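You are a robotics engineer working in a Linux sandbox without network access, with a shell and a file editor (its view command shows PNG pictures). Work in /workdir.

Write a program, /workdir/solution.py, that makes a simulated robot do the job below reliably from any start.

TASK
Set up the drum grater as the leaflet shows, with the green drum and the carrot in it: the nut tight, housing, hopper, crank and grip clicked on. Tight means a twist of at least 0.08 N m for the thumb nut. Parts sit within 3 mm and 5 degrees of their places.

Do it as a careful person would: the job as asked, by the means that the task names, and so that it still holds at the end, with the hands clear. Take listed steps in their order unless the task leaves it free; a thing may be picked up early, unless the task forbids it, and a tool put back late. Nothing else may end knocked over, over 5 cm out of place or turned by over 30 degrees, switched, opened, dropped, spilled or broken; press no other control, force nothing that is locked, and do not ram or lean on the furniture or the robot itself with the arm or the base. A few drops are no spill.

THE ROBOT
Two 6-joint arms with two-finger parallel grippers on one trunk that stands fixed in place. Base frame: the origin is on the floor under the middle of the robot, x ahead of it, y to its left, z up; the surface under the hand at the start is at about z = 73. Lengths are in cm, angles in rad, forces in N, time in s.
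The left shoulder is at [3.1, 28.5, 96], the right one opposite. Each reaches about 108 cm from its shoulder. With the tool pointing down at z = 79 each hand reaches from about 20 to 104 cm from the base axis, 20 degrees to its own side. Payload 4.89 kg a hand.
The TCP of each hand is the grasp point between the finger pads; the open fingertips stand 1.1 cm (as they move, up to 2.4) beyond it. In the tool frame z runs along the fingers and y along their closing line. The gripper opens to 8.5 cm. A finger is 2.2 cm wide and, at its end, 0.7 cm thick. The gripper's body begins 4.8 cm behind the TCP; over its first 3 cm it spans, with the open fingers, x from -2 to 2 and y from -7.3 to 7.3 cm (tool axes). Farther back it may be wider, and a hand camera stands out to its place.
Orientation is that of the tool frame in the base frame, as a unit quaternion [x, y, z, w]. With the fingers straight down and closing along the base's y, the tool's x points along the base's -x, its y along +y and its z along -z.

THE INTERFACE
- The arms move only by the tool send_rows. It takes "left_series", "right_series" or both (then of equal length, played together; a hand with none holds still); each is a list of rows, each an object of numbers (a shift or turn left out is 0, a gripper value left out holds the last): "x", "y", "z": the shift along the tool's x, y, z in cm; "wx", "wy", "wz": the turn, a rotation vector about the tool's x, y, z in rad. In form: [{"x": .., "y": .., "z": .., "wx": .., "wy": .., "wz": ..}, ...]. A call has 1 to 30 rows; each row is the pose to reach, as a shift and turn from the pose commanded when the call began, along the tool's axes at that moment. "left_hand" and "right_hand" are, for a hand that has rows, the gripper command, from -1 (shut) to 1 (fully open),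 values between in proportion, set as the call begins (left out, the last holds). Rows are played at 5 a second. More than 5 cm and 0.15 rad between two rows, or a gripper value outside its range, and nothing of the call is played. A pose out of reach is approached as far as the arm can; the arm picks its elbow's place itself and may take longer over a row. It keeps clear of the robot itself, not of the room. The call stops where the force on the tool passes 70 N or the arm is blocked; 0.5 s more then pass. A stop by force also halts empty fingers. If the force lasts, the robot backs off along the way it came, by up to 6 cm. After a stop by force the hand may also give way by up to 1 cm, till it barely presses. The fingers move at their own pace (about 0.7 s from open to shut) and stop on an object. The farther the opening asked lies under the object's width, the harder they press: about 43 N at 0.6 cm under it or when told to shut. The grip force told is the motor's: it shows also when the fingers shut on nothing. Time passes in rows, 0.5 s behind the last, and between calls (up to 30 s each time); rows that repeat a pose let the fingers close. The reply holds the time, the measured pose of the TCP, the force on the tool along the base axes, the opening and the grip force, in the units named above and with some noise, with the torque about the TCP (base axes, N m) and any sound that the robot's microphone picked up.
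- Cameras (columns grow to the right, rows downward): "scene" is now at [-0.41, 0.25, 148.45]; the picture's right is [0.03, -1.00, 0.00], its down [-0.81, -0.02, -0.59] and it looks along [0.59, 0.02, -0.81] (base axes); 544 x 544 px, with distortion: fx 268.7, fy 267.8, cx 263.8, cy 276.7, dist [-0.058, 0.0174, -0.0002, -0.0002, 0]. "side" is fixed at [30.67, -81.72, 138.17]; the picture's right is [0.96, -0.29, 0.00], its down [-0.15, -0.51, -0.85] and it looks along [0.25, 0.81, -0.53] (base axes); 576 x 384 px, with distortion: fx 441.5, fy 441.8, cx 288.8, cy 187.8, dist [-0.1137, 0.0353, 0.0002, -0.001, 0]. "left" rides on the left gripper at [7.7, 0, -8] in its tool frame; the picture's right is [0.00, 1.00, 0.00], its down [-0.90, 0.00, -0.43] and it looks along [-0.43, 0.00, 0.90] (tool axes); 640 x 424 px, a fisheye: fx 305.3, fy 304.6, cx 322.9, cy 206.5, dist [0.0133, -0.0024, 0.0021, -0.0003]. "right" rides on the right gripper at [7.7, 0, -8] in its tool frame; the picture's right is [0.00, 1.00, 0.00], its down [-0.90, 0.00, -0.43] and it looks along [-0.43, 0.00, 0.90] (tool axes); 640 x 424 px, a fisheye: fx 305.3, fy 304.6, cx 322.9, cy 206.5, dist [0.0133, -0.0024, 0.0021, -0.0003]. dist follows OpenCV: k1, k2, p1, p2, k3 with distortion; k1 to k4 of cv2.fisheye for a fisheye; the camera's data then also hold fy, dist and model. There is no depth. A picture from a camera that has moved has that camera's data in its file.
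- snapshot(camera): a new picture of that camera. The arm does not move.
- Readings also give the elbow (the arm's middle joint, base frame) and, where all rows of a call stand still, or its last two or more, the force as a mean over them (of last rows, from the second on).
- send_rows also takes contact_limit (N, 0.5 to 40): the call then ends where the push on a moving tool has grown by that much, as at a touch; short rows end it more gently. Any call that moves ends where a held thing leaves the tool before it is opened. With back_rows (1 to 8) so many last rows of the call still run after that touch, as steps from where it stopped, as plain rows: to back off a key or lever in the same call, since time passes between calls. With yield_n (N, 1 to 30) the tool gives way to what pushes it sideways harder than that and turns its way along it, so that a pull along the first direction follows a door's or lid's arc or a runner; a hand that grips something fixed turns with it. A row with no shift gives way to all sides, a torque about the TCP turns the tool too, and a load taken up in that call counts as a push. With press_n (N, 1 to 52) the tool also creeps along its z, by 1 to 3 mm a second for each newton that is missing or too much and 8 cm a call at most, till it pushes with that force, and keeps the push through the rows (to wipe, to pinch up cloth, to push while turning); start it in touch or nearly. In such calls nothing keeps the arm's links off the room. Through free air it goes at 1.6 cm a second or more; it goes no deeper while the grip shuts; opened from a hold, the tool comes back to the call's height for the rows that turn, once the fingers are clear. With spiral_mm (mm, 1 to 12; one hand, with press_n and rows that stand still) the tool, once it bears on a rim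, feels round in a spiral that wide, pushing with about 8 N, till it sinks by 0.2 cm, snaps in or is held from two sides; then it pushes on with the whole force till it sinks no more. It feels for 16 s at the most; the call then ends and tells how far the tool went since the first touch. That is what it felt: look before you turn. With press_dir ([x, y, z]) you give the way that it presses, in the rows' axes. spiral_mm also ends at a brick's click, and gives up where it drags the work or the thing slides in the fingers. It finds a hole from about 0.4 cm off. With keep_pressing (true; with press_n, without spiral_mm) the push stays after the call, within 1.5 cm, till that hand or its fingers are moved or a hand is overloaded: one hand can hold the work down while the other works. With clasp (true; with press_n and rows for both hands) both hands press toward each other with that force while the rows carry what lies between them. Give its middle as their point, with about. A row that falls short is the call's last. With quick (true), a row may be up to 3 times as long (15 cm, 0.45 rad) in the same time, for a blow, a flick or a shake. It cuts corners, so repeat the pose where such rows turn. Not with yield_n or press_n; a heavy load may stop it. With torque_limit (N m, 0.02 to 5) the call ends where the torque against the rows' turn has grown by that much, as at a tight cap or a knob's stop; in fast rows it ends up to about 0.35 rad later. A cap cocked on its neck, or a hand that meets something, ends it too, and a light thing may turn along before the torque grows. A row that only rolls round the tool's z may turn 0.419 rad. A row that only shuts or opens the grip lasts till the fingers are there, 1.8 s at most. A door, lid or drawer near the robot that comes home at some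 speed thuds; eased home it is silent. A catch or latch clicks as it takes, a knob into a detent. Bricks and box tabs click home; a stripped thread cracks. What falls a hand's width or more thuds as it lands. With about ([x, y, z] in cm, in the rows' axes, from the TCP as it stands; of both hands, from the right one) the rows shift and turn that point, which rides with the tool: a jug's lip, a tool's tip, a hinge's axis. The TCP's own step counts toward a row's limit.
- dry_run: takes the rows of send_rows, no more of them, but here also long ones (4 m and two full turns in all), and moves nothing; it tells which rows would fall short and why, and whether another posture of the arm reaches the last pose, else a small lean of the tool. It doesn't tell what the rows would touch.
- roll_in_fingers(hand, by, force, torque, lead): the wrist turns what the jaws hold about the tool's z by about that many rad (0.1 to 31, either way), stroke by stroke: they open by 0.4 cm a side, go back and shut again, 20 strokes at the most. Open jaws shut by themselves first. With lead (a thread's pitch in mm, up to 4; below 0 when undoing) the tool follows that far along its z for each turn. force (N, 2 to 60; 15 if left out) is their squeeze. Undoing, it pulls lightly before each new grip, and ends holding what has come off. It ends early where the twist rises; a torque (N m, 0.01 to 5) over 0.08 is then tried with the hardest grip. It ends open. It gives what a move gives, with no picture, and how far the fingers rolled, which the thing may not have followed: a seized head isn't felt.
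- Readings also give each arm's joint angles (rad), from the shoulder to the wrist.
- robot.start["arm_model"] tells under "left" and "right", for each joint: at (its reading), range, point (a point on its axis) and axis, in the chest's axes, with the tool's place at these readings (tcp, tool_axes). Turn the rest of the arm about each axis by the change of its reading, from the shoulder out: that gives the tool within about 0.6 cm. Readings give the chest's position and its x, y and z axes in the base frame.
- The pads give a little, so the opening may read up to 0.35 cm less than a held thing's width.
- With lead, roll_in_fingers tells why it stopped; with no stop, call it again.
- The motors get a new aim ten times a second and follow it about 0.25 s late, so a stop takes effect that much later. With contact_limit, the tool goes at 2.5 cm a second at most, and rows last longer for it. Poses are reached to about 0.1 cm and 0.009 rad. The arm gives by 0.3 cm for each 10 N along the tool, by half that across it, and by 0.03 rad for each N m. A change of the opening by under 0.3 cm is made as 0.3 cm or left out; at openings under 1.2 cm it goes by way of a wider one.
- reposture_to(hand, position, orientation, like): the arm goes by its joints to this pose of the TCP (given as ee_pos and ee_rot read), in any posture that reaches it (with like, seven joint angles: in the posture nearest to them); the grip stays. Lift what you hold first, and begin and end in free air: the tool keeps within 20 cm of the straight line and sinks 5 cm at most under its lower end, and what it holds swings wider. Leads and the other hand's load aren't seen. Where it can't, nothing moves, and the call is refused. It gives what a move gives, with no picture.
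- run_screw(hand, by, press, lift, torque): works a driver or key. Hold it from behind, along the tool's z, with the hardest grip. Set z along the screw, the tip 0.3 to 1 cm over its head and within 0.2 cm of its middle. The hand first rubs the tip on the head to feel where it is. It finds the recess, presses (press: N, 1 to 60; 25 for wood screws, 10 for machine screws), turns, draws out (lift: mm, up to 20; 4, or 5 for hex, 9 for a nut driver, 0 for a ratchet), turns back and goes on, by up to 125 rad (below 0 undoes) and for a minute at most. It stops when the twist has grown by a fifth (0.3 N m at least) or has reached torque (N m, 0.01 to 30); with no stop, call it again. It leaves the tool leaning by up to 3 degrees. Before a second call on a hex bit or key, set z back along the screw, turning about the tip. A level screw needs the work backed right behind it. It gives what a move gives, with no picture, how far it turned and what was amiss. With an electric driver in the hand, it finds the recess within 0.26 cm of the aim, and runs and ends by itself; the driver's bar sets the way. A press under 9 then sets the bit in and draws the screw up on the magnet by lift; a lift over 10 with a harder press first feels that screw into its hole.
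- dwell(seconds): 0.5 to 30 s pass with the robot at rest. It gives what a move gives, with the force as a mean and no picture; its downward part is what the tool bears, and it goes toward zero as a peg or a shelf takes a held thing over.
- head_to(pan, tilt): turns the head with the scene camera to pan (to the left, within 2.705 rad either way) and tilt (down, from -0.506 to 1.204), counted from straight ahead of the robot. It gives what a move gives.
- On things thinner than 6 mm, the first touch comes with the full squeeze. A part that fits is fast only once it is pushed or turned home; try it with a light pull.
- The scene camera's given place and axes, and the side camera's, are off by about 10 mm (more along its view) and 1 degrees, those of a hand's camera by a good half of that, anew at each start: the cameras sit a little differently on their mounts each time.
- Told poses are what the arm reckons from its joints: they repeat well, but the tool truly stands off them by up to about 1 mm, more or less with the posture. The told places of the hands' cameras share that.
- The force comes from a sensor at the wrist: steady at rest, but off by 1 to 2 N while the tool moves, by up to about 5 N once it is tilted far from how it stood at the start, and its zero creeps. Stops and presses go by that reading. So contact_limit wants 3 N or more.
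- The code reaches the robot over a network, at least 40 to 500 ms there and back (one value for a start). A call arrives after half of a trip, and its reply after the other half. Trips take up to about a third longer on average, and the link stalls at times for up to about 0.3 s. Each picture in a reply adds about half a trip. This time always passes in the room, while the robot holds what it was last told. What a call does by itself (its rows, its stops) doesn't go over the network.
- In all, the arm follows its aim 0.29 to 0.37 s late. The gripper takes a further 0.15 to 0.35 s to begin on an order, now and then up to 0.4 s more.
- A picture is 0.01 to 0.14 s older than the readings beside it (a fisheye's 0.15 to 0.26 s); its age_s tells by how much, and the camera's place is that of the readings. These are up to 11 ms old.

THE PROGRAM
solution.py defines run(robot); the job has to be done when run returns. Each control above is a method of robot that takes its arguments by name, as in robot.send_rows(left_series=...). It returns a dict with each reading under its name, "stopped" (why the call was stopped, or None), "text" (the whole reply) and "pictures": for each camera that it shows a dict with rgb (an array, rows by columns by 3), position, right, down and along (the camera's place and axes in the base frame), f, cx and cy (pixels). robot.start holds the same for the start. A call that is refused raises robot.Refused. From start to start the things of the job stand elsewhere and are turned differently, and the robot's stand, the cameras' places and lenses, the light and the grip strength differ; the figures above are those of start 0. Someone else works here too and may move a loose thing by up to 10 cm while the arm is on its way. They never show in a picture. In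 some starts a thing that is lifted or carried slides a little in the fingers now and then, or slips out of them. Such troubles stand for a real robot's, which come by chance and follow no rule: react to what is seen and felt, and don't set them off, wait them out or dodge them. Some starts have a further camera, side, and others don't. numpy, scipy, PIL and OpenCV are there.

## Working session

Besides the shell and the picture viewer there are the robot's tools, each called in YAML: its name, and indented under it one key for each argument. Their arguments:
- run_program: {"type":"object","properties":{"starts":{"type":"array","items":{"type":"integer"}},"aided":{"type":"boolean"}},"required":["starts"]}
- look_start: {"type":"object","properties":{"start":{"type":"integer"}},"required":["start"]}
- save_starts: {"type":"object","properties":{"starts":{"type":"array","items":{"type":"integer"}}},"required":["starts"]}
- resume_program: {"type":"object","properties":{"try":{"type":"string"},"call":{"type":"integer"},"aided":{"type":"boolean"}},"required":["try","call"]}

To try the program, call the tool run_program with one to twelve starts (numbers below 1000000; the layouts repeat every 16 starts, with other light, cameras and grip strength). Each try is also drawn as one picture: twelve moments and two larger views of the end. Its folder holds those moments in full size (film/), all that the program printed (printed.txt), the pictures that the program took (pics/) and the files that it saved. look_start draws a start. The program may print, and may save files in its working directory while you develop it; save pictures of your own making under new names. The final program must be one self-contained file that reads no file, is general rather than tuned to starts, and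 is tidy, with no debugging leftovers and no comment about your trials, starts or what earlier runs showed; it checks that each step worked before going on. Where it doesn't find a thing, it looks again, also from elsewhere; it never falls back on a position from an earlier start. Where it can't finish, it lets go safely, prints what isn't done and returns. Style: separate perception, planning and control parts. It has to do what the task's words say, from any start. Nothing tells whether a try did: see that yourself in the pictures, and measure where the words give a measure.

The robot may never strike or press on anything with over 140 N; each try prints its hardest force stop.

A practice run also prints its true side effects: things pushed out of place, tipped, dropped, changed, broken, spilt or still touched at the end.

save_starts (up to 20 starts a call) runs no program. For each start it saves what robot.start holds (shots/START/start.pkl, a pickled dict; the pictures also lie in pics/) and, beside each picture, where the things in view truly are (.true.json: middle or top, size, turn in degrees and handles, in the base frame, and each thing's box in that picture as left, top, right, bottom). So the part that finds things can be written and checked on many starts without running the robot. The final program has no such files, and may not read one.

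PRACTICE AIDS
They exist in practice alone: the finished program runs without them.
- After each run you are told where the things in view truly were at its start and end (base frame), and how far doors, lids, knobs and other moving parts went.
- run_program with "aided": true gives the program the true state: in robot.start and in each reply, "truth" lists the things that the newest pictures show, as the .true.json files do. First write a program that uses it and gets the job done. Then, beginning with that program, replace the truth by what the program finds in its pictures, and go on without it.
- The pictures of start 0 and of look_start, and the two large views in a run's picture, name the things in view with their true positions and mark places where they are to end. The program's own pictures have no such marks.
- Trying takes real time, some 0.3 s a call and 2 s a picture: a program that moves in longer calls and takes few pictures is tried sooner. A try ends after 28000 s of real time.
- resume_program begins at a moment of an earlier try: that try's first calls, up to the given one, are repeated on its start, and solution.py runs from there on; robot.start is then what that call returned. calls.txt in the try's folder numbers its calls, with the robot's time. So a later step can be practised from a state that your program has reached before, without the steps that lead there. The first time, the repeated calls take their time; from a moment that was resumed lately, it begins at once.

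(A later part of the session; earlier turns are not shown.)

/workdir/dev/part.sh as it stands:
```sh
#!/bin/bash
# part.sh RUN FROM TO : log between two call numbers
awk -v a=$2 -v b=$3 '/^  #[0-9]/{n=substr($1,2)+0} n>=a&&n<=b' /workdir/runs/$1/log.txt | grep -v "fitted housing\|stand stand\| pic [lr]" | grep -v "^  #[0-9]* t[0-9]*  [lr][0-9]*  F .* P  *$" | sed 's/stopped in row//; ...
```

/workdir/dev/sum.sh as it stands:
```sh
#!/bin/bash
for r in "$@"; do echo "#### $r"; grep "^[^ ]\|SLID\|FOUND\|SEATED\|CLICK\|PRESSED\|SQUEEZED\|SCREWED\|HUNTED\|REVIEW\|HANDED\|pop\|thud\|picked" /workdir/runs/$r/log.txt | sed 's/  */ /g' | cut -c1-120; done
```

```bash
cd /workdir; dev/sum.sh 022_start85 022_start29; dev/part.sh 022_start85 118 200 200
```

```text
#### 022_start85
== bowl after call 36 real 105 cpu 29
 picked bowl right tilt 0 w 0.400 open 2.600
 SEATED bowl True [0. 0.09 0.05]
== housing after call 61 real 190 cpu 32
 picked housing right tilt 30 w 3.660 open 5.860
 HANDED OVER by right True
 CLICK housing True snap grip force 38.900 0.000
 SEATED housing True [0.01 0.04 0.08]
== drum after call 106 real 332 cpu 39
 picked drum left tilt 0 w 5.760 open 7.960
 SEATED drum True [0.13 0.11 0.36]
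== bush after call 136 real 432 cpu 44
 picked bush right tilt 45 w 3.180 open 5.380
bush: the bush did not go into its seat
 FOUND bush im46 q 0.67 moved [-14.8 -14.59 9.42] [ 0.1 -51. 25.6] at [ -5.34 -14.81 20.97]
bush: the bush did not go into its seat
 FOUND bush im53 q 0.65 moved [-14.86 -14.51 9.35] [ 0.1 -50.9 25.8] at [ -5.36 -14.72 20.87]
 picked bush right tilt 45 w 3.180 open 5.380
bush: the bush did not go into its seat
 FOUND bush im65 q 0.74 moved [-14.76 -14.33 9.49] [ -0.1 -47.2 28.5] at [ -5.31 -14.67 20.96]
bush: the bush did not go into its seat
 FOUND bush im72 q 0.75 moved [-14.83 -14.42 9.42] [ -0. -47.3 28.4] at [ -5.31 -14.7 20.92]
 #283 t655 r18 F [ 2.9 -0.2 -0.3] M [0.04 0.4 0.08] gap 0.000 P stopped in row 14 (right hand): the held thing left the 
bush: stopped in row 14 (right hand): the held thing left the tool; the commanded pose is now the measured one
 HUNTED bush [-16.962 -15.647 1.584] [ 0.007 0.019 -1. ]
 picked bush left tilt 15 w 2.300 open 4.500
 HANDED OVER by left True
 SEATED bush True [0.13 0.01 2.12]
== crank after call 342 real 1298 cpu 66
 picked crank right tilt 0 w 1.960 open 4.160
 picked crank left tilt 0 w 0.980 open 3.180
 HANDED OVER by left True
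 SLID crank im104 q 0.72 moved [-0.75 -0.14 2.8 ] [ 0.3 47.7 2.4] at [14.25 -0.16 15.06]
crank: the crank has slid in the fingers
 FOUND crank im105 q 0.60 moved [-17.06 -13.31 7.21] [-14.5 -36.8 -45.6] at [ -4.96 -12.8 22.41]
 CLICK crank True snap grip force 38.700 40.000
 SEATED crank True [-0.01 0.09 1.21]
== nut after call 440 real 1675 cpu 88
 picked nut right tilt 60 w 2.840 open 5.040
 #468 t1048 r4 quick=True torque_limit=0.3 F [ 5.3 -1.5 2.1] M [0.23 0.4 0.55] gap 2.750 P [ 9.65 -1.05 12.85] LF [ 2.6 
 SCREWED False pop short 1.511
 SEATED nut False [0.72 0.58 1.2 ]
nut: the nut is not home
 CLICK housing True snap grip force 0.500 0.000
 PRESSED HOME housing True
 #542 t1198 r10 yield_n=2 right_hand=-1.0 F [ 1.2 -0.2 0.9] M [ 0.2 -0.05 0.18] gap 2.720 P [ 8.48 0.19 13.9 ] LF [-1.5 
 SCREWED True short -0.129
 SEATED nut True [0.13 0.09 0.56]
 CLICK housing True snap grip force 0.000 0.100
 PRESSED HOME housing True
== grip after call 733 real 2928 cpu 98
 picked grip right tilt 105 w 2.140 open 4.340
 picked grip right tilt 60 w 2.140 open 4.340
 SQUEEZED True snap
 SEATED grip True [-0.03 0.09 0.44]
== hopper after call 800 real 3305 cpu 111
hopper: the hopper was moved
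 HUNTED hopper [19.868 8.095 -0.037] [ 0.003 -0.009 1. ]
 picked hopper right tilt 30 w 5.800 open 8.000
hopper: stopped in row 5 (right hand): the held thing left the tool; the commanded pose is now the measured one
 HUNTED hopper [15.098 9.183 2.339] [ 0.99 -0.003 0.138]
 picked hopper right tilt 45 w 5.800 open 6.700
 CLICK hopper True snap grip force 0.000 39.000
 SEATED hopper True [0.05 0.01 0.07]
== carrot after call 868 real 3592 cpu 122
 picked carrot left tilt 0 w 2.860 open 5.060
 SEATED carrot True [-0.24 0.22 1.32]
== pusher after call 897 real 3715 cpu 130
 picked pusher left tilt 0 w 3.180 open 5.380
 SEATED pusher True [-0.06 0.15 0.44]
The grater is set up.
== end after call 925 real 3838 cpu 133
#### 022_start29
== bowl after call 36 real 101 cpu 32
 picked bowl right tilt 15 w 0.400 open 2.600
 SEATED bowl True [0.01 0.04 0.2 ]
== housing after call 61 real 175 cpu 35
 picked housing right tilt 120 w 3.960 open 6.160
 SLID housing im15 q 0.51 moved [-0. 0.12 -0.49] [1.7 4.7 1.3] at [ 1.28 -14.4 20.69]
housing: the housing has slid in the fingers
 FOUND housing im17 q 0.50 moved [0.01 0.02 0.09] [0.1 0.4 0.1] at [ 1.26 -14.37 20.77]
 HANDED OVER by right True
 CLICK housing True snap grip force 29.800 0.000
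 SEATED housing True [0. 0.03 0.21]
== drum after call 118 real 344 cpu 45
 picked drum left tilt 0 w 5.760 open 7.960
 SEATED drum True [0.08 0.14 0.48]
== bush after call 149 real 452 cpu 50
 picked bush right tilt 0 w 3.180 open 5.380
 SEATED bush True [0.16 0.02 0.49]
== crank after call 176 real 591 cpu 56
 picked crank right tilt 30 w 1.960 open 4.160
 #203 t430 r4 press_n=31.5 clasp=True F [30.5 -0.3 0.6] M [-0.15 0.12 0.19] gap 2.010 P [ 7.44 0.07 12.93] LF [-29.9 -6.
 CLICK crank False pop grip force 30.000 29.700
 CLICK crank True snap grip force 0.800 18.900
 #231 t478 r5 F [1. 0.8 0.3] M [-0.04 0.21 0.13] gap 0.720 P stopped in row 3 (right hand): the held thing left the tool
 PRESSED HOME crank True
 SEATED crank True [-0.01 0.05 1.12]
 CLICK housing False grip force 0.100 0.000
 PRESSED HOME housing False
== nut after call 257 real 897 cpu 61
 picked nut right tilt 0 w 2.840 open 5.040
 SCREWED True short -0.077
 SEATED nut True [0.1 0.06 1.24]
== grip after call 336 real 1310 cpu 66
 picked grip right tilt 60 w 2.140 open 4.340
 SQUEEZED True snap
 SEATED grip True [-0.03 0.1 0.89]
== hopper after call 380 real 1495 cpu 72
 picked hopper right tilt 0 w 5.800 open 8.000
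 CLICK hopper True snap grip force 0.100 29.900
 SEATED hopper True [0.05 0.02 0.11]
== carrot after call 407 real 1563 cpu 75
 picked carrot left tilt 90 w 2.860 open 5.060
 HANDED OVER by left True
 SEATED carrot True [-0.28 0.25 0.89]
== pusher after call 445 real 1695 cpu 96
 picked pusher left tilt 90 w 3.180 open 5.380
 HANDED OVER by left True
 SEATED pusher True [-0.04 0.05 0.44]
The grater is set up.
== end after call 486 real 1804 cpu 103
 #118 t273 l9 cl=7 F [ 0.2 -0.4 -1.4] M [ 0.08 0.09 -0.02] gap 5.630 P [-38.18 -6.42 8.6 ] 
 held drum im29 q 0.64 moved [ 0.04 -0. 0.01] [ 0.1 0.2 -0.3] at [-37.97 -6.37 8.01]
 picked drum left tilt 0 w 5.760 open 7.960
 held drum im30 q 0.72 moved [ 0.03 -0. 0.02] [ 0. 0. -0.1] at [-22.23 0.03 12.33]
 held drum im32 q 0.70 moved [ 0. -0.03 -0.04] [ 0.1 0.3 -0.3] at [-19.35 0.02 12.28]
 #131 t300 l28 cl=5 F [-0.4 0.1 -1.4] M [ 0.02 -0.01 -0.01] gap 5.630 P [-8.55 -0.01 12.74] 
 #132 t305 l22 cl=5 F [-0.5 0.5 -1.5] M [-0.06 -0.01 -0.01] gap 5.630 P [-6.07 -0. 12.76] 
 advanced drum short 0.143
 slid in drum True short 0.143
 seated drum im36 q 0.43 moved [ 0.07 -0.07 0.07] [ 0.4 -0.6 -0.4] at [-5.76 0.01 12.19]
 SEATED drum True [0.13 0.11 0.36]
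== bush after call 136 real 432 cpu 44
 examine bush im38 q 0.81 moved [-0.05 -0.07 -0.04] [-0.9 1.4 0. ] at [ 26.99 -11.24 -0.01]
 #141 t327 r10 right_hand=0.27 F [ 4. -0.7 -0.6] M [0.12 0.5 0.15] gap 5.440 P [ 30.85 -13.42 6.96] LF [-0.4 0.5 -1. ] [-0.07 0.01 -0.02] 
 confirm bush im40 q 0.62 moved [ 0. 0. -0.] [ 0. 0. -0.] at [ 26.99 -11.24 -0.01]
 #144 t331 r9 cl=8 F [ 4.3 -0.8 -0.2] M [0.11 0.5 0.16] gap 5.400 P [ 27.83 -11.63 3.24] LF [ 0.2 0.8 -1.5] [-0.11 0.08 -0.04] 
 #145 t334 r2 right_hand=-1.0 F [ 4.5 -0.6 -0. ] M [0.08 0.49 0.19] gap 3.200 P [ 27.83 -11.63 3.25] LF [-0.4 0.7 -1.1] [-0.09 -0.01 -0.03] 
 #146 t336 r9 cl=7 F [ 4.2 -0.2 -0.1] M [0.04 0.45 0.19] gap 3.200 P [ 27.82 -11.66 7.26] LF [-0.1 0.8 -1.4] [-0.13 0.04 -0.03] 
 held bush im41 q 0.67 moved [-0. 0.01 -0. ] [ 0.3 0.2 -0. ] at [ 27. -11.2 3.99]
 picked bush right tilt 45 w 3.180 open 5.380
 #148 t338 l4 press_n=4 F [-4.5 -0.8 -0.3] M [-0.02 0.04 0.03] gap 5.630 P [-5.9 -0.02 12.76] LF [-4.5 -0.8 -0.3] [-0.02 0.04 0.03] 
 held bush im42 q 0.56 moved [ 0.03 -0. 0.01] [-0. 0.6 0.3] at [12.23 -0.07 12.36]
 fitted drum im43 q 0.52 moved [ 0.01 0. -0.02] [0.3 0.2 0. ] at [-5.61 -0.04 12.14]
 held bush im44 q 0.56 moved [-0.02 0.01 0. ] [-0. -0. -0.1] at [ 9.17 -0.12 12.13]
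 fitted drum im45 q 0.51 moved [ 0.01 0. -0. ] [0.4 0. 0. ] at [-5.65 -0.02 12.12]
 #155 t351 r8 cl=5 F [ 6.2 -1.1 -0.5] M [0.13 0.56 0.4 ] gap 3.200 P [ 8.59 -0.61 12.71] LF [-6.7 1.3 -1.7] [-0.04 0.11 0.01] 
 #156 t355 r22 cl=5 F [ 5.5 -0.7 1.7] M [0.16 0.59 0.35] gap 3.200 P [ 7.03 -0.67 12.83] LF [ 0.1 0.4 -1.3] [-0.05 0.11 -0.02] 17 (right): TOUCH 
 advanced bush short 0.579
 #157 t356 r4 press_n=6 F [ 6.2 -0.6 1.8] M [0.16 0.59 0.34] gap 3.200 P [ 7.04 -0.67 12.82] LF [-0.1 0.4 -1.4] [-0.06 0.04 -0.02] 
 #158 t360 r14 press_n=6 F [ 5.9 -0.6 -1.5] M [0.1 0.47 0.39] gap 3.200 P [ 7.07 -0.65 12.88] LF [-0.9 0.6 -0.7] [-0.08 -0.05 -0.01] 
 #159 t364 r14 press_n=6 F [ 5.9 -0.6 0.4] M [0.09 0.46 0.35] gap 3.200 P [ 7.08 -0.63 12.8 ] LF [-0.6 0.5 -1. ] [-0.07 -0.04 -0.01] 
 slid in bush False short 0.626
 #160 t367 r15 cl=12 F [ 5. -0.8 -0.5] M [0.11 0.45 0.32] gap 3.200 P [12.39 -0.6 12.78] LF [-0.6 -0. -0.9] [-0.01 -0.02 -0.01] 
bush: the bush did not go into its seat
 #161 t369 l2 left_hand=0.76 F [-1. 0.1 -0.3] M [-0.04 -0.13 -0.02] gap 7.560 P [-5.9 0.01 12.71] 
 fit_slid 2 views unslid 0.69 slid 0.69 by [0.05 0.01 0.04] [-0. 1. 0.] gap 3.080
 FOUND bush im46 q 0.67 moved [-14.8 -14.59 9.42] [ 0.1 -51. 25.6] at [ -5.34 -14.81 20.97]
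 fitted drum im48 q 0.60 moved [ 0.02 -0.01 -0.07] [ 0.2 0.1 -0. ] at [-5.65 -0.03 12.12]
 #174 t400 l17 left_hand=0.73 F [ 0.4 0.6 -0. ] M [-0.08 0.05 0.02] gap 7.560 P [-5.91 0.13 17.64] 
 #176 t404 l10 cl=8 F [-0.4 0.7 -0.4] M [-0.09 -0.08 0.01] gap 7.560 P [-5.83 -0.05 12.78] 
 #177 t408 l10 yield_n=2 left_hand=-1.0 F [-0.6 0.4 0.5] M [-0.06 -0.05 0. ] gap 5.630 P [-5.85 -0.05 12.8 ] 
 #178 t409 l4 press_n=4 F [-5.1 0. 1.4] M [-0.12 -0.02 -0.03] gap 5.630 P [-5.84 -0.04 12.79] LF [-5.1 0. 1.4] [-0.12 -0.02 -0.03] 
 held bush im49 q 0.64 moved [ 0.04 0. -0.01] [-0. -0.1 -0.1] at [12.16 0.07 12.09]
 fitted drum im50 q 0.51 moved [ 0.01 -0.01 -0.06] [ 0.1 0.4 -0.1] at [-5.66 -0.04 12.15]
 held bush im51 q 0.62 moved [ 0.02 -0. -0. ] [0. 0.1 0.1] at [ 9.14 -0.12 12.12]
 fitted drum im52 q 0.52 moved [ 0.01 -0.01 -0.01] [-0.3 -0. 0. ] at [-5.63 -0.05 12.14]
 #185 t422 r7 cl=5 F [ 6. -0.6 -0.6] M [0.11 0.4 0.5 ] gap 3.080 P [ 8.65 -0.8 12.47] LF [-5.3 0.4 1.2] [-0.09 -0.18 -0.08] 
 #186 t426 r22 cl=5 F [ 6.7 0.3 -0. ] M [0.16 0.48 0.54] gap 3.080 P [ 7.2 -0.82 12.51] LF [-0.3 0.6 0.3] [-0.08 0.03 -0.02] 16 (right): TOUCH 
 advanced bush short 0.732
 #187 t428 r4 press_n=6 F [6.9 0.2 2. ] M [0.12 0.5 0.57] gap 3.080 P [ 7.21 -0.82 12.5 ] LF [0.8 0.6 0.1] [-0.09 0.02 -0.03] 
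 #188 t431 r14 press_n=6 F [ 5.9 -0.8 -0.9] M [0.14 0.42 0.48] gap 3.080 P [ 7.21 -0.79 12.52] LF [ 0.3 0.7 -0.5] [-0.08 0.03 0.01] 
 #189 t435 r14 press_n=6 F [ 6.2 -1. -0.4] M [0.09 0.42 0.53] gap 3.080 P [ 7.16 -0.73 12.56] LF [-0.6 0.6 0.2] [-0.06 0. 0.04] 
 slid in bush False short 0.698
 #190 t439 r15 cl=12 F [ 5.9 -0.1 -1.2] M [0.14 0.46 0.56] gap 3.080 P [12.39 -0.7 12.57] LF [-0.7 0.3 0.1] [-0.04 -0.03 0.01] 
bush: the bush did not go into its seat
 #191 t440 l2 left_hand=0.76 F [ 0.1 0.5 -0.4] M [-0.07 0. 0. ] gap 7.560 P [-5.83 -0.04 12.79] 
 fit_slid 2 views unslid 0.68 slid 0.69 by [-0.01 0. 0.02] [ 0. 1. -0.] gap 3.080
 FOUND bush im53 q 0.65 moved [-14.86 -14.51 9.35] [ 0.1 -50.9 25.8] at [ -5.36 -14.72 20.87]
```

```bash
cd /workdir; grep "^  #[0-9]* t[0-9]*  r[0-9]* " runs/022_start85/log.txt | sed 's/  */ /g' | awk '{print}' | cut -c1-90 | sed -n '1,75p'
```

```text
 #2 t6 r8 F [-0.1 -0.4 0.2] M [0.07 0. 0. ] gap 8.510 P 
 #5 t12 r10 F [ 0.1 -0.1 0.1] M [0.03 0. 0.01] gap 8.510 P 
 #7 t16 r10 F [ 0.4 0.1 -0.2] M [-0.01 0.06 -0.02] gap 8.510 P 
 #23 t45 r16 F [-0. -0.4 -0.1] M [ 0.06 -0.01 -0.02] gap 8.510 P 
 #25 t49 r14 F [-0.5 0.8 -0.9] M [-0.05 -0.12 -0.09] gap 8.510 P 
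 #27 t52 r8 F [ 0.3 0.4 -0.1] M [-0.02 0.02 -0.02] gap 8.510 P 
 #29 t54 r8 F [-0.3 0.3 0.1] M [-0.04 -0.04 -0.01] gap 8.510 P 
 #31 t57 r7 F [ 0.6 -0.5 -0. ] M [ 0.09 0.08 -0. ] gap 8.510 P 
 #33 t60 r11 F [-1. 0.9 -0.1] M [-0.11 -0.15 -0.02] gap 8.510 P 
 #35 t63 r9 F [ 1.3 0.1 -0.1] M [0. 0.2 0.02] gap 8.510 P 
 #37 t95 r22 F [ 0.5 0.2 -0. ] M [-0.03 0.07 -0.01] gap 8.510 P 
 #39 t99 r14 F [ 0.6 -0.2 -0.6] M [ 0.04 0.09 -0. ] gap 8.510 P 
 #41 t102 r8 right_hand=-0.39 F [-0.8 -0.1 -0.3] M [-0.02 -0.12 0. ] gap 2.590 P [-11.94 -
 #43 t104 r2 F [-0.9 -0.2 -0.1] M [ 0.02 -0.12 0.02] gap 2.590 P 
 #44 t106 r10 contact_limit=8 F [-1.3 -0.1 -0.2] M [ 0.01 -0.16 0.04] gap 2.590 P [-11.96 
 #45 t108 r2 right_hand=-1.0 F [-1.1 0.1 -0.3] M [-0.04 -0.15 0.02] gap 0.360 P [-11.96 -8
 #46 t111 r9 contact_limit=7 F [-1.1 -0.1 -0.7] M [ 0.01 -0.14 0.01] gap 0.360 P [-11.99 -
 #48 t116 r19 F [ 2.3 -0.3 -0.7] M [0.04 0.31 0.06] gap 0.360 P 
 #50 t118 r4 F [ 2.1 0.1 -0.7] M [0.01 0.29 0.1 ] gap 0.360 P 
 #52 t120 r3 F [ 2.5 -0.6 -0.5] M [0.09 0.36 0.09] gap 0.360 P 
 #53 t122 r3 F [ 2.7 -0.9 -0.5] M [0.14 0.37 0.08] gap 0.360 P 
 #54 t125 r11 contact_limit=5 F [ 2.1 -0.1 0.7] M [0.04 0.31 0.08] gap 0.360 P [-4.28 -3.1
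 #55 t126 r2 right_hand=-0.53 F [2.3 0.1 0.1] M [-0.01 0.3 0.1 ] gap 2.000 P [-4.28 -3.1 6
 #56 t128 r5 F [ 2.1 0.3 -0.2] M [-0.02 0.3 0.09] gap 2.000 P 
 #57 t133 r19 F [ 0.4 0.3 -0.9] M [-0.04 0.08 -0.03] gap 2.000 P 
 #63 t153 r24 F [ 1.7 0.1 -0.3] M [0.01 0.22 0.09] gap 2.000 P 
 #64 t155 r2 F [ 1.3 0.4 -0.6] M [-0.01 0.17 0.08] gap 2.000 P 
 #66 t161 r24 F [1.3 0.3 0.4] M [-0.05 0.16 0.06] gap 2.000 P 
 #68 t166 r15 right_hand=0.38 F [ 1.2 0.6 -0.3] M [-0.02 0.11 0.05] gap 5.890 P [0.58 6.73
 #70 t167 r2 F [ 0.8 0.7 -0.7] M [0. 0.03 0.02] gap 5.890 P 
 #71 t170 r10 contact_limit=8 F [ 0.7 0.7 -0.1] M [-0.05 0.04 0. ] gap 5.890 P [2.98 9.29 
 #72 t172 r2 right_hand=-1.0 F [ 0.8 0.8 -0. ] M [-0.02 0.06 0.01] gap 3.670 P [2.99 9.28 
 #73 t175 r9 contact_limit=7 F [ 1.3 0.8 -3.4] M [-0.11 0.18 0.02] gap 3.670 P [3.03 9.29 
 #75 t183 r30 F [ 6. 0.1 -3.1] M [0.03 0.3 0.83] gap 3.670 P 
 #76 t185 r7 F [ 6.7 -0.4 -2.5] M [-0.06 0.21 0.91] gap 3.670 P 
 #83 t199 r2 right_hand=0.1 F [ 6.7 0.1 -0.9] M [0.16 0.33 0.93] gap 4.720 P [ -4.01 -13.9
 #84 t201 r5 F [ 6.4 0.2 -1. ] M [0.15 0.35 0.9 ] gap 4.720 P 
 #87 t205 r16 F [0.8 0.5 0.3] M [-0.08 0.12 -0.03] gap 4.720 P 
 #103 t241 r17 F [ 3. 0.1 -0. ] M [0.01 0.38 0.24] gap 4.720 P 
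 #105 t244 r13 F [ 2.4 -0.7 0.2] M [0.1 0.3 0.02] gap 4.720 P 
 #107 t252 r18 F [ 0.6 -0.1 -0.2] M [ 0.03 0.07 -0.02] gap 4.720 P 
 #108 t253 r2 F [0.6 0.4 0.5] M [-0.03 0.07 -0.01] gap 4.720 P 
 #124 t283 r17 F [ 2.5 0. -0.1] M [0.03 0.31 0.18] gap 4.720 P 
 #125 t284 r2 F [ 3.2 0.2 -0.2] M [-0.01 0.4 0.25] gap 4.720 P 
 #127 t289 r17 F [0.3 0.4 0.1] M [-0.06 0.03 -0.02] gap 4.720 P 
 #128 t290 r2 F [0.1 0.4 0.1] M [-0.06 0.03 -0.02] gap 4.720 P 
 #133 t309 r17 F [ 2.8 -0.5 0.6] M [0.05 0.33 0.19] gap 4.720 P 
 #135 t312 r11 F [ 3. -0.5 0.3] M [0.06 0.36 0.06] gap 4.720 P 
 #137 t320 r22 F [-0.2 0.2 0. ] M [-0.02 -0.04 -0.02] gap 4.720 P 
 #139 t324 r14 F [ 0.8 -0.1 0.1] M [ 0.01 0.11 -0. ] gap 4.720 P 
 #141 t327 r10 right_hand=0.27 F [ 4. -0.7 -0.6] M [0.12 0.5 0.15] gap 5.440 P [ 30.85 -13
 #143 t328 r2 F [ 3.9 -0.6 0.2] M [0.07 0.41 0.15] gap 5.440 P 
 #144 t331 r9 contact_limit=8 F [ 4.3 -0.8 -0.2] M [0.11 0.5 0.16] gap 5.400 P [ 27.83 -11
 #145 t334 r2 right_hand=-1.0 F [ 4.5 -0.6 -0. ] M [0.08 0.49 0.19] gap 3.200 P [ 27.83 -1
 #146 t336 r9 contact_limit=7 F [ 4.2 -0.2 -0.1] M [0.04 0.45 0.19] gap 3.200 P [ 27.82 -1
 #149 t343 r18 F [ 5.7 -1.1 -0.7] M [0.16 0.5 0.32] gap 3.200 P 
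 #151 t345 r4 F [ 5.7 -0.8 -0.7] M [0.13 0.52 0.37] gap 3.200 P 
 #153 t347 r3 F [ 6. -1.1 -0.6] M [0.14 0.52 0.35] gap 3.200 P 
 #154 t348 r3 F [ 5.6 -0.8 -0.6] M [0.12 0.5 0.36] gap 3.200 P 
 #155 t351 r8 contact_limit=5 F [ 6.2 -1.1 -0.5] M [0.13 0.56 0.4 ] gap 3.200 P [ 8.59 -0.
 #156 t355 r22 contact_limit=5 F [ 5.5 -0.7 1.7] M [0.16 0.59 0.35] gap 3.200 P [ 7.03 -0.
 #157 t356 r4 press_n=6 press_dir=[ 0.71 -0. 0.71] F [ 6.2 -0.6 1.8] M [0.16 0.59 0.34] ga
 #158 t360 r14 press_n=6 press_dir=[ 0.71 -0. 0.71] F [ 5.9 -0.6 -1.5] M [0.1 0.47 0.39] g
 #159 t364 r14 press_n=6 press_dir=[ 0.71 -0. 0.71] F [ 5.9 -0.6 0.4] M [0.09 0.46 0.35] g
 #160 t367 r15 contact_limit=12 F [ 5. -0.8 -0.5] M [0.11 0.45 0.32] gap 3.200 P [12.39 -0
 #163 t373 r3 F [ 5.2 -0.5 -0.6] M [0.07 0.45 0.36] gap 3.200 P 
 #165 t381 r14 F [ 1.1 -0.1 0.1] M [0.01 0.17 0.04] gap 3.080 P 
 #170 t392 r9 F [2.3 0.2 0.3] M [-0.04 0.28 0.18] gap 3.080 P 
 #172 t395 r10 F [ 2.5 -0.5 0.1] M [0.07 0.33 0.04] gap 3.080 P 
 #179 t415 r22 F [ 5.7 -0.5 -0.6] M [0.09 0.38 0.5 ] gap 3.080 P 
 #181 t417 r4 F [ 5.8 -0.4 -0.2] M [0.06 0.35 0.52] gap 3.080 P 
 #183 t419 r3 F [ 5.8 -1.3 -0.9] M [0.16 0.43 0.43] gap 3.080 P 
 #184 t420 r3 F [ 5.9 -1.1 -1.1] M [0.17 0.47 0.45] gap 3.080 P 
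 #185 t422 r7 contact_limit=5 F [ 6. -0.6 -0.6] M [0.11 0.4 0.5 ] gap 3.080 P [ 8.65 -0.8 
 #186 t426 r22 contact_limit=5 F [ 6.7 0.3 -0. ] M [0.16 0.48 0.54] gap 3.080 P [ 7.2 -0.8
```

```bash
cd /workdir; dev/part.sh 022_start85 440 560 200
```

```text
 fitted drum im112 q 0.08 moved [0. 0. 0.] [0. 0. 0.] at [-5.55 -0.03 12.23]
 seated crank im113 q 0.68 moved [ 0.04 -0.07 0.05] [-0.2 -0.9 0.8] at [ 5.04 -0.15 12.21]
 SEATED crank True [-0.01 0.09 1.21]
== nut after call 440 real 1675 cpu 88
 examine nut im115 q 0.87 moved [ 0. -0.03 0.02] [-0.3 0.3 0. ] at [17.23 -8.84 0.03]
 #445 t1006 r25 right_hand=0.19 F [ 4.7 -1.1 -1.4] M [0.13 0.53 0.23] gap 5.080 P [ 22.31 -11.67 4.94] LF [-1.4 0.1 -0.1] [0.01 0.15 0.01] 
 confirm nut im117 q 0.88 moved [ 0.01 -0.01 -0.01] [ 0. -0. -0.] at [17.23 -8.86 0.02]
 #448 t1010 r9 cl=8 F [ 5.1 -0.8 -1. ] M [0.13 0.51 0.26] gap 5.080 P [18.56 -9.61 2.4 ] LF [-0.9 0.4 0.1] [-0.04 0.16 -0. ] 
 #449 t1012 r2 right_hand=-1.0 F [ 4.9 -0.7 -1.1] M [0.13 0.51 0.28] gap 2.750 P [18.57 -9.63 2.4 ] LF [-1.1 0.4 -0.4] [-0.03 0.14 0.01] 
 #450 t1015 r9 cl=7 F [ 4.9 -1.1 -1.4] M [0.16 0.54 0.22] gap 2.750 P [18.6 -9.6 6.41] LF [-0.7 0.1 -0.2] [-0. 0.17 -0. ] 
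 held nut im118 q 0.81 moved [-0.02 -0.03 0. ] [-0. 0. 0.] at [17.23 -8.88 4.03]
 picked nut right tilt 60 w 2.840 open 5.040
 #452 t1017 l4 press_n=4 F [-3.7 -0.1 0.6] M [-0.02 0.22 0.06] gap 5.630 P [-5.5 -0.03 12.79] LF [-3.7 -0.1 0.6] [-0.02 0.22 0.06] 
 held nut im119 q 0.81 moved [-0. -0.04 -0. ] [-0. 0.1 0.1] at [12.13 -0.11 12.26]
 fitted drum im120 q 0.00 moved [0. 0. 0.] [0. 0. 0.] at [-5.58 -0.04 12.22]
 held nut im121 q 0.77 moved [ 0.01 -0. -0.02] [-0. 0. 0.] at [ 9.26 -0.03 12.21]
 fitted drum im122 q 0.00 moved [0. 0. 0.] [0. 0. 0.] at [-5.59 -0.05 12.2 ]
 #459 t1031 r8 cl=5 F [ 3.7 -0.6 -1.6] M [0.08 0.46 0.1 ] gap 2.750 P [ 9.36 -0.59 13.77] LF [-0.9 0.4 -0.1] [-0.04 0.04 0.02] 8 (right): TOUCH 
 advanced nut short 0.784
 #461 t1036 r10 press_n=5 F [ 3. 1.1 -2.2] M [ 0.13 0.38 -0.31] gap 2.750 P [ 9.37 -0.32 13.67] LF [-1.3 -1.5 0.4] [-0.04 -0.21 0.03] 
 #462 t1038 r4 press_n=1 F [-0.2 -0.2 -0.9] M [ 0.2 0.4 -0.31] gap 2.750 P [ 9.4 -0.32 13.63] LF [ 1.1 -0.4 0.4] [-0.01 -0.07 0.09] 
 #463 t1040 r10 cl=4 F [ 1. -1.1 -0.2] M [ 0.17 0.34 -0.11] gap 2.750 P [ 9.41 -0.31 13.61] LF [0.6 0.1 0.6] [-0.02 -0.01 0.01] 6 (right): TOUCH 
 #464 t1041 r4 press_n=1 F [-0.4 0.3 -0.7] M [ 0.17 0.31 -0.1 ] gap 2.750 P [ 9.41 -0.32 13.61] LF [0.3 0.3 0.3] [-0.01 -0.01 -0.05] 
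 #465 t1043 r1 right_hand=0.04 F [ 2. -1. -0.5] M [ 0.11 0.3 -0.01] gap 4.480 P [ 9.44 -0.32 13.65] LF [-0.2 0.4 0.3] [ 0.06 -0.01 -0.01] 
 #466 t1045 r4 quick=True F [ 6.1 -0.1 -0.7] M [0.14 0.26 0.82] gap 4.480 P [ 9.47 -1.77 12.51] LF [-0.5 0.4 -0.5] [0.05 0.02 0.02] 
 #467 t1046 r3 right_hand=-1.0 F [ 6.7 -0.8 -1.5] M [0.23 0.29 0.81] gap 2.750 P [ 9.45 -1.75 12.42] LF [-0.3 0.3 -0.7] [ 0.04 0.02 -0.02] 
 #468 t1048 r4 quick=True torque_limit=0.3 F [ 5.3 -1.5 2.1] M [0.23 0.4 0.55] gap 2.750 P [ 9.65 -1.05 12.85] LF [ 2.6 0.4 -0. ] [-0.13 0.12 -0.06] 3 (right): the torque grew by the amount asked {'he
 #485 t1074 r2 quick=True torque_limit=0.3 F [2.5 6.4 3.1] M [ 0.29 0.32 -0.33] gap 2.750 P [ 9.58 -0.18 13.72] LF [ 3. -1.8 3.1] [-0.15 -0.22 -0.43] 
 #486 t1076 r1 right_hand=0.04 F [ 2.3 -1. -0.8] M [ 0.13 0.35 -0.02] gap 4.450 P [ 9.56 -0.15 13.76] LF [-0.7 0.1 2.6] [-0.13 -0.35 -0.08] 
 #487 t1078 r4 quick=True F [ 6.8 -0.6 -0.8] M [0.15 0.26 0.88] gap 4.450 P [ 9.49 -2.08 12.13] LF [-0.4 -0.4 2.4] [ 0.05 -0.32 -0.06] 
 #488 t1080 r3 right_hand=-1.0 F [ 6.9 -0.6 4.1] M [0.41 0.43 0.78] gap 2.590 P [ 9.52 -2.1 12.4 ] LF [1.1 0. 2.6] [-0.05 0.15 -0.05] 
 #489 t1081 r4 quick=True torque_limit=0.3 F [ 2. -3.5 8.3] M [0.09 0.31 0.38] gap 2.390 P [10.02 -1.3 12.77] LF [4.8 0. 0.3] [-0.06 0.33 -0.15] 2 (right): the torque grew by the amount asked 
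 #490 t1083 r3 F [ 7.3 -2.2 -0.7] M [0.23 0.38 0.72] gap 0.000 P 3 (right): the held thing left the tool 
 #506 t1108 r3 quick=True torque_limit=0.3 F [ 7.3 -7. 6.4] M [ 0.13 0.35 -0. ] gap 0.000 P [10.3 -0.1 14.13] LF [ 2.7 4.5 -0.2] [0.04 0.06 0.65] 
 #507 t1111 r1 right_hand=0.04 F [ 1.7 -2.5 2.1] M [ 0.13 0.3 -0. ] gap 4.550 P [10.31 -0.27 14.31] LF [ 2. 4.6 -1.2] [-0.11 0.03 0.33] 
 #508 t1113 r4 quick=True F [ 6.5 -0.8 -0.6] M [0.14 0.26 0.83] gap 4.390 P [ 9.98 -1.36 11.84] LF [ 2.1 3. -0.4] [ 0.04 -0.06 0.12] 
 #509 t1115 r3 right_hand=-1.0 F [ 8.2 -4.8 0.2] M [0.21 0.28 0.84] gap 0.000 P [10.08 -1.48 11.92] LF [ 2. 3.7 -0.3] [ 0.08 -0.08 0.47] 
 SCREWED False pop short 1.511
 #510 t1118 r2 right_hand=0.04 F [ 6.5 -0.4 -1.8] M [0.25 0.32 0.84] gap 4.480 P [10.09 -1.53 11.93] LF [ 1.1 3.3 -0.9] [ 0. -0.06 0.12] 
 fitted drum im123 q 0.14 moved [0. 0. 0.] [0. 0. 0.] at [-5.12 0.34 12.29]
 seated nut im124 q 0.31 moved [-0.24 1.12 0.21] [0.1 0.8 6.5] at [ 7.39 1.07 11.9 ]
 SEATED nut False [0.72 0.58 1.2 ]
nut: the nut is not home
 #516 t1131 l2 left_hand=0.76 F [ 0.1 0.3 -0.4] M [-0.03 0.02 -0.02] gap 7.490 P [-5.32 0.15 13.08] 
 #519 t1139 l5 left_hand=-0.31 F [ 0.8 0.6 -0.5] M [-0.07 0.08 -0.03] gap 3.010 P [ 0.5 0.76 28.33] 
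 #522 t1144 l8 cl=5 F [ 0.5 -0.1 -0.7] M [ 0.02 0.05 -0.01] gap 3.010 P [ 0.51 0.91 23.25] 
 #524 t1148 l18 cl=3.5 F [0.3 0.3 0.4] M [-0.02 0.05 -0.01] gap 3.010 P [ 0.53 0.96 23.03] 9 (left): TOUCH 
 #525 t1150 l4 press_n=18 F [ 1. 0. 16.7] M [-0.16 0.07 -0.02] gap 2.590 P [ 0.56 0.86 22.91] {'heard': 'snap'}
 #526 t1152 l4 press_n=1.5 F [1.3 0.3 2.4] M [-0.12 -0.05 -0.03] gap 2.560 P [ 0.56 0.91 22.95] 
 CLICK housing True snap grip force 0.500 0.000
 PRESSED HOME housing True
 fitted drum im126 q 0.20 moved [0. 0. 0.] [0. 0. 0.] at [-5.09 0.39 12.27]
 #534 t1176 l17 left_hand=0.73 F [ 0.5 0.7 -0.4] M [-0.09 0.07 -0.01] gap 7.400 P [-5.35 0.25 17.98] 
 #536 t1179 l9 cl=8 F [ 0.6 -0.1 -0.4] M [ 0.01 0.06 -0.02] gap 7.400 P [-5.29 0.41 12.89] 
 #537 t1183 l10 yield_n=2 left_hand=-1.0 F [ 0.3 -0. -0.3] M [ 0. 0.03 -0.03] gap 5.630 P [-5.29 0.39 12.9 ] 
 #538 t1184 l4 press_n=4 F [-5.1 -0.3 1.2] M [-0.05 0.04 -0.01] gap 5.630 P [-5.2 0.39 12.91] LF [-5.1 -0.3 1.2] [-0.05 0.04 -0.01] 
 #539 t1191 r20 right_hand=0.04 F [ 1.7 -0.3 -1.1] M [0.13 0.14 0.2 ] gap 4.480 P [ 7.51 -3.1 17.47] LF [-4.6 0.2 0.2] [-0.03 0.02 0.02] 
 #541 t1195 r9 cl=8 F [ 1.2 -0.5 -0.8] M [0.1 0.11 0.17] gap 4.480 P [ 8.43 -0.07 13.58] LF [-4. 0. -0.5] [ 0.03 -0.02 -0.07] 
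 #542 t1198 r10 yield_n=2 right_hand=-1.0 F [ 1.2 -0.2 0.9] M [ 0.2 -0.05 0.18] gap 2.720 P [ 8.48 0.19 13.9 ] LF [-1.5 -0.1 1.3] [-0.11 0.24 -0.16] {'heard': 'pop'}
 #544 t1201 r2 torque_limit=0.2 F [0.8 1.3 0.5] M [ 0.17 -0. 0.23] gap 2.720 P [ 8.45 0.55 14.1 ] LF [-2.2 0.5 2.3] [-0.12 0.06 -0.26] 
 #545 t1202 r1 right_hand=0.04 F [ 0.2 -0.5 -1. ] M [ 0.1 -0.01 0.06] gap 4.390 P [ 8.43 0.55 14.12] LF [-2.7 0.3 1.9] [-0.19 -0.03 -0.08] 
 #546 t1204 r3 quick=True F [ 4.3 -0.5 -1.6] M [0.26 0.13 0.67] gap 4.390 P [ 8.56 -0.55 12.54] LF [-1.8 0.8 1.6] [-0.22 0.04 -0.06] 
 #547 t1205 r3 right_hand=-1.0 F [ 4.7 -0.3 -0.4] M [0.21 0.14 0.66] gap 2.810 P [ 8.55 -0.56 12.55] LF [-1.1 0.6 1.8] [-0.18 0.07 -0.07] 
 #548 t1208 r7 torque_limit=0.2 F [-0.2 2.6 -3.3] M [0.05 0.04 0.18] gap 2.810 P [ 8.45 0.59 14.03] LF [-2.4 0.5 2.9] [-0.06 -0.19 -0.27] 
 #549 t1209 r1 right_hand=0.04 F [ 0.8 -0.3 -0.9] M [0.06 0.07 0.07] gap 4.480 P [ 8.47 0.56 14.19] LF [-1.5 0.4 3. ] [-0.1 -0.13 -0.05] 
 #550 t1211 r3 quick=True F [ 4. -0.1 -1.9] M [0.27 0.11 0.62] gap 4.480 P [ 8.58 -0.46 12.53] LF [-1.9 0.1 3.1] [-0.09 -0.15 -0.05] 
 #551 t1213 r3 right_hand=-1.0 F [ 2.4 -0.6 -0.8] M [0.25 0.14 0.62] gap 2.750 P [ 8.53 -0.47 12.56] LF [-1.9 0.5 1.4] [-0.08 0.02 -0.01] 
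 #552 t1215 r7 torque_limit=0.2 F [-0.2 3. -3.4] M [ 0.19 0.05 -0.05] gap 2.750 P [ 8.43 0.57 14.02] LF [-2.5 -1.3 1. ] [-0.07 -0.14 -0.23] 
 #553 t1217 r1 right_hand=0.04 F [ 0.4 -0.5 -1. ] M [0.11 0.01 0.07] gap 4.450 P [ 8.43 0.58 14.02] LF [-1.6 -0.3 0.2] [-0.08 0.08 -0.06] 
 #554 t1218 r3 quick=True F [ 3.9 -0.5 -1.5] M [0.25 0.13 0.63] gap 4.450 P [ 8.54 -0.61 12.7 ] LF [-1.8 0. 0.8] [-0.05 0.1 -0.02] 
 #555 t1220 r3 right_hand=-1.0 F [ 1.9 -2. -1.4] M [0.21 0.17 0.69] gap 2.750 P [ 8.51 -0.59 12.67] LF [-1.8 0.3 0.7] [-0.08 0.13 0.08] 
 #556 t1223 r7 torque_limit=0.2 F [-0.4 3. -0.7] M [ 0.19 0.25 -0.09] gap 2.750 P [ 8.42 0.56 14.14] LF [-1.4 -0.6 1.4] [-0.06 -0.16 -0.14] 
 #557 t1225 r1 right_hand=0.04 F [ 0. -0.5 -1. ] M [ 0.11 -0.02 0.06] gap 4.450 P [ 8.4 0.55 14.15] LF [-0.7 -0.4 2.3] [-0.09 -0.08 -0.08] 
 #558 t1226 r3 quick=True F [ 4.5 -0.3 -1.5] M [0.27 0.15 0.7 ] gap 4.450 P [ 8.56 -0.56 12.64] LF [-0.6 0.8 2.5] [-0.08 -0.05 -0.03] 
 #559 t1228 r3 right_hand=-1.0 F [ 4.1 -0.7 -1.9] M [0.25 0.13 0.65] gap 2.750 P [ 8.54 -0.55 12.56] LF [-0.4 -0.1 1.7] [-0.02 -0.03 -0.02] 
 #560 t1230 r7 torque_limit=0.2 F [ 0.6 1.3 -3.4] M [0.1 0.05 0.08] gap 2.750 P [ 8.45 0.59 14.08] LF [-0.7 0.2 2.8] [-0.06 -0.14 -0.14] 
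```

```bash
cd /workdir; dev/part.sh 022_start29 186 262 200
```

```text
 #186 t401 r9 cl=7 F [-0.6 0.2 -0.7] M [-0.05 -0.09 0.02] gap 2.010 P [22.66 -4.49 7.47] LF [-0. -0.1 0.3] [-0.04 0.01 -0.02] 
 held crank im56 q 0.68 moved [-0. 0.03 0.02] [-0. -0.2 0.3] at [23.07 -4.48 4.76]
 picked crank right tilt 30 w 1.960 open 4.160
 #188 t403 l4 press_n=4 F [-5.8 -1.4 1.1] M [-0.01 -0.06 0.01] gap 5.620 P [-5.91 0.01 12.79] LF [-5.8 -1.4 1.1] [-0.01 -0.06 0.01] 
 held crank im57 q 0.58 moved [-0.02 -0.02 -0.09] [-0.1 0. 0. ] at [12.18 0.03 12.1 ]
 fitted drum im58 q 0.00 moved [0. 0. 0.] [0. 0. 0.] at [-5.63 0.06 12.16]
 fit_slid 1 views unslid 0.48 slid 0.61 by [ 0.42 -0.04 -0.23] [-0. -3. -1.] gap 2.010
 held crank im59 q 0.61 moved [ 0.28 0.05 -0.16] [0.1 2.7 0.7] at [ 9.58 0.04 12.15]
 fitted drum im60 q 0.00 moved [0. 0. 0.] [0. 0. 0.] at [-5.62 0.09 12.16]
 #195 t414 r2 cl=5 F [ 1.1 0.6 -0.3] M [-0.05 0.24 0.1 ] gap 2.010 P [ 9.47 -0.01 12.77] LF [-5.6 -1.1 1.2] [-0.02 -0.1 0.05] 
 #196 t419 r22 cl=5 F [ 1.1 0.7 -0.3] M [-0.03 0.2 0.08] gap 2.010 P [ 7.56 -0. 12.86] LF [-0.4 -0.7 0. ] [0.04 0.03 0.01] 20 (right): TOUCH 
 advanced crank short 0.310
 slid in crank True short 0.310
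 #197 t420 r4 press_n=4.5 clasp=True F [ 4.6 0.2 -0.1] M [0.01 0.34 0.03] gap 2.010 P [ 7.55 0.02 12.87] LF [-5.8 -0.6 0.7] [-0.06 -0. 0.03] 
 #198 t422 r4 press_n=9.0 clasp=True F [ 8.8 -0.2 -0.4] M [-0.04 0.36 0.16] gap 2.010 P [ 7.52 0.03 12.87] LF [-8.6 -1.4 0.9] [-0.05 -0.04 0. ] 
 #199 t424 r4 press_n=13.5 clasp=True F [14.5 -1. 1.3] M [-0.06 0.37 0.22] gap 2.010 P [ 7.48 0.04 12.85] LF [-14.1 -2.8 1.4] [-0.07 0.02 -0.03] 
 #200 t425 r4 press_n=18.0 clasp=True F [16.6 2. -1.4] M [-0.05 0.29 0.17] gap 2.010 P [ 7.48 0.03 12.86] LF [-19.6 -4.8 1.2] [-0.09 0.06 -0.08] 
 #201 t427 r4 press_n=22.5 clasp=True F [21.2 1. 0.5] M [-0.08 0.26 0.22] gap 2.010 P [ 7.47 0.04 12.86] LF [-25.2 -6.2 1.6] [-0.12 0.11 -0.1 ] 
 #202 t428 r4 press_n=27.0 clasp=True F [24. 0.6 1. ] M [-0.08 0.17 0.21] gap 2.010 P [ 7.47 0.04 12.87] LF [-27.2 -6.6 1.8] [-0.08 0.28 -0.17] 
 #203 t430 r4 press_n=31.5 clasp=True F [30.5 -0.3 0.6] M [-0.15 0.12 0.19] gap 2.010 P [ 7.44 0.07 12.93] LF [-29.9 -6.6 2.3] [-0.1 0.18 -0.36] {'heard': 'pop'}
 #204 t432 r4 press_n=24.5 clasp=True F [25.4 -0.1 0.9] M [-0.06 0.08 0.19] gap 2.010 P [ 7.44 0.07 12.93] LF [-24. -3.5 1.4] [-0.06 0.26 -0.27] 
 #205 t433 r4 press_n=17.5 clasp=True F [17.9 1.1 1.4] M [-0.05 0.05 0.19] gap 2.010 P [ 7.44 0.06 12.93] LF [-15.5 -1.7 1.2] [-0.05 0.35 -0.21] 
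 #206 t435 r4 press_n=10.5 clasp=True F [11.9 1.3 1.4] M [-0.04 0.06 0.13] gap 2.010 P [ 7.41 0.05 12.91] LF [-8.1 -0.7 0.2] [ 0.01 0.33 -0.14] 
 #207 t436 r4 press_n=3.5 clasp=True F [3.6 1. 0.3] M [-0.06 0.18 0.1 ] gap 2.010 P [ 7.43 0.03 12.9 ] LF [-0.8 -1.1 -1.1] [ 0.05 0.23 -0.06] 
 #208 t438 r4 press_n=1.5 clasp=True F [3.3 1. 0.1] M [-0.04 0.21 0.09] gap 2.010 P [ 7.46 -0.02 12.83] LF [-1.3 -1.7 -1.1] [ 0.1 0.07 -0.09] 
 CLICK crank False pop grip force 30.000 29.700
 #209 t439 r2 right_hand=-0.16 F [ 0.5 0.7 -0.3] M [-0.07 0.23 0.11] gap 3.610 P [ 7.34 0.02 12.85] LF [ 0. -0.9 -0.8] [ 0.06 0.11 -0.01] {'heard': 'snap'}
 #211 t445 r13 right_hand=-0.71 F [1.6 0.7 0.5] M [-0.06 0.17 0.11] gap 1.290 P [14.11 1.08 12.2 ] LF [-0.8 -1.1 -0.6] [ 0.06 -0.02 -0.02] 
 fitted drum im61 q 0.00 moved [0. 0. 0.] [0. 0. 0.] at [-5.65 0.02 12.23]
 #213 t447 l2 left_hand=0.76 F [-0.9 -0.6 0.6] M [ 0.06 -0.1 0.03] gap 7.560 P [-5.73 0. 12.71] LF [-0.9 -0.6 0.6] [ 0.06 -0.1 0.03] 
 #215 t450 l3 left_hand=0.18 F [-0.1 -0. 0.1] M [ 0. -0.02 0.03] gap 4.980 P [-7.12 0.02 12.69] LF [-0.1 -0. 0.1] [ 0. -0.02 0.03] 
 #216 t453 l15 cl=3.5 F [-0.9 -0.1 1.1] M [ 0. -0.01 -0.01] gap 4.980 P [-6.82 0.04 12.71] LF [-0.9 -0.1 1.1] [ 0. -0.01 -0.01] 11 (left): TOUCH 
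 #218 t456 r8 cl=5 F [1.3 0.9 0.4] M [-0.03 0.16 0.14] gap 1.290 P [ 9.22 -0.37 12.18] LF [-0.5 -0. 1.2] [ 0.01 0.01 -0. ] 
 #220 t461 r18 cl=3.5 F [2.2 1.5 0.3] M [-0.05 0.2 0.17] gap 1.290 P [ 8.84 -0.34 12.17] LF [-1. -0.1 1.3] [-0.01 0.01 -0.01] 11 (right): TOUCH 
 #221 t462 r4 press_n=4.5 clasp=True F [5.4 1.6 0.7] M [-0.03 0.14 0.13] gap 1.330 P [ 8.81 -0.37 12.18] LF [-3.4 -0.5 1.5] [-0.03 -0.01 -0.08] 
 #222 t464 r4 press_n=9.0 clasp=True F [9. 0.6 1. ] M [-0.03 0.14 0.11] gap 1.330 P [ 8.83 -0.32 12.2 ] LF [-8.6 -1.7 2.2] [ 0.03 -0.02 -0.14] 
 #223 t466 r4 press_n=13.5 clasp=True F [14. 1.4 0.2] M [-0.05 0.16 0.09] gap 1.330 P [ 8.86 -0.32 12.21] LF [-13.5 -2.3 2.2] [ 0.02 0.01 -0.21] 
 #224 t467 r4 press_n=18.0 clasp=True F [18. 0.6 -0.1] M [-0.05 0.12 0.1 ] gap 1.370 P [ 8.85 -0.32 12.22] LF [-17.5 -3.3 3.2] [ 0.02 -0.03 -0.28] 
 #225 t469 r4 press_n=22.5 clasp=True F [22.6 -0.2 0.5] M [-0.03 0.16 0.1 ] gap 1.410 P [ 8.82 -0.26 12.22] LF [-22.6 -1.8 2.9] [-0.04 -0.04 -0.24] 
 #226 t471 r4 press_n=27.0 clasp=True F [25.5 -1. 2.2] M [-0.07 0.28 0.05] gap 1.370 P [ 8.76 -0.3 12.25] LF [-27.8 -4.5 3.8] [-0.03 -0.03 -0.33] {'heard': 'snap'}
 #227 t472 r4 press_n=20.0 clasp=True F [20.5 0.6 2.8] M [-0.03 0.27 0.1 ] gap 1.410 P [ 8.76 -0.3 12.25] LF [-19.5 -1.3 2.1] [-0. 0.01 -0.26] 
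 #228 t474 r4 press_n=13.0 clasp=True F [11.2 2.4 2.5] M [-0.04 0.27 0.13] gap 1.370 P [ 8.76 -0.33 12.22] LF [-10.9 -0.2 2.1] [-0.01 0.06 -0.22] 
 #229 t476 r4 press_n=6.0 clasp=True F [6.3 2.8 2.5] M [-0.04 0.29 0.06] gap 1.410 P [ 8.77 -0.35 12.21] LF [-6.1 -1.4 1.6] [ 0.02 0.06 -0.18] 
 #230 t477 r4 press_n=1.5 clasp=True F [1.9 1.7 3.1] M [-0.04 0.28 0.07] gap 1.410 P [ 8.77 -0.35 12.2 ] LF [-0.7 -0.7 1.3] [ 0.05 0.02 -0.02] 
 CLICK crank True snap grip force 0.800 18.900
 #231 t478 r5 F [1. 0.8 0.3] M [-0.04 0.21 0.13] gap 0.720 P 3 (right): the held thing left the tool {'heard': 'pop'}
 #232 t480 r3 F [1. 0.6 0.3] M [-0.06 0.2 0.1 ] gap 1.250 P {'heard': 'snap'}
 #233 t481 l2 left_hand=0.76 F [-0.5 0.1 1.4] M [-0.01 -0.07 0.02] gap 7.560 P [-6.77 0.07 12.73] 
 PRESSED HOME crank True
 fitted drum im62 q 0.21 moved [ 0. -0.03 -0.07] [-0.1 -0.1 -0.1] at [-5.62 0.05 12.05]
 seated crank im63 q 0.67 moved [ 0.04 -0.17 -0.11] [-2.5 -0.9 0.8] at [ 4.98 0.01 12.04]
 SEATED crank True [-0.01 0.05 1.12]
 #240 t501 r9 right_hand=-0.31 F [-0.4 0.6 -0.6] M [-0.09 -0.03 0.01] gap 2.960 P [ 0.02 -0.03 28.06] 
 #243 t505 r8 cl=5 F [-0.7 0.5 0.4] M [-0.07 -0.09 0.04] gap 2.960 P [ 0.13 0.04 23.16] 
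 #245 t508 r18 cl=3.5 F [-0.1 0.9 0.9] M [-0.13 -0.01 0.02] gap 2.960 P [ 0.13 0.02 23.02] 7 (right): TOUCH 
 #246 t511 r4 press_n=18 F [ 0.3 0.5 16.1] M [-0.01 -0.04 0.01] gap 2.770 P [ 0.14 0.07 22.94] 
 #247 t512 r4 press_n=22.5 F [ 1.1 -0.2 23. ] M [-0.07 -0.07 0. ] gap 2.810 P [ 0.14 0.1 22.91] 
 #248 t514 r4 press_n=27.0 F [ 1.2 0. 26.4] M [-0.14 -0.09 0.02] gap 2.850 P [ 0.14 0.12 22.89] 
 #249 t515 r4 press_n=31.5 F [ 1.3 -0.1 32.1] M [-0.2 -0.13 0. ] gap 2.890 P [ 0.13 0.15 22.86] 
 #250 t517 r4 press_n=36.0 F [ 1.4 -0.8 35.5] M [-0.19 -0.16 0. ] gap 2.960 P [ 0.13 0.17 22.83] 
 #251 t518 r4 press_n=1.5 F [0.2 0.4 3.5] M [-0.04 -0.02 -0.03] gap 2.700 P [ 0.12 0.02 23.01] 
 CLICK housing False grip force 0.100 0.000
 #252 t520 r5 F [-0.5 0.4 -0.6] M [-0.08 -0.05 -0.02] gap 3.000 P 3 (right): the held thing left the tool 
 PRESSED HOME housing False
 seated housing im65 q 0.82 moved [ 0.01 -0. 0.03] [-0.2 -0.1 -0.3] at [-0.41 0.07 12.21]
== nut after call 257 real 897 cpu 61
 examine nut im67 q 0.84 moved [-0.03 0.12 -0.18] [-0.5 0.5 -0. ] at [ -8.24 -22.29 -0.09]
 #262 t542 r3 right_hand=0.19 F [ 0.1 0.6 -0.8] M [-0.1 0.02 0. ] gap 5.090 P [ -8.28 -22.44 7.95] 
```

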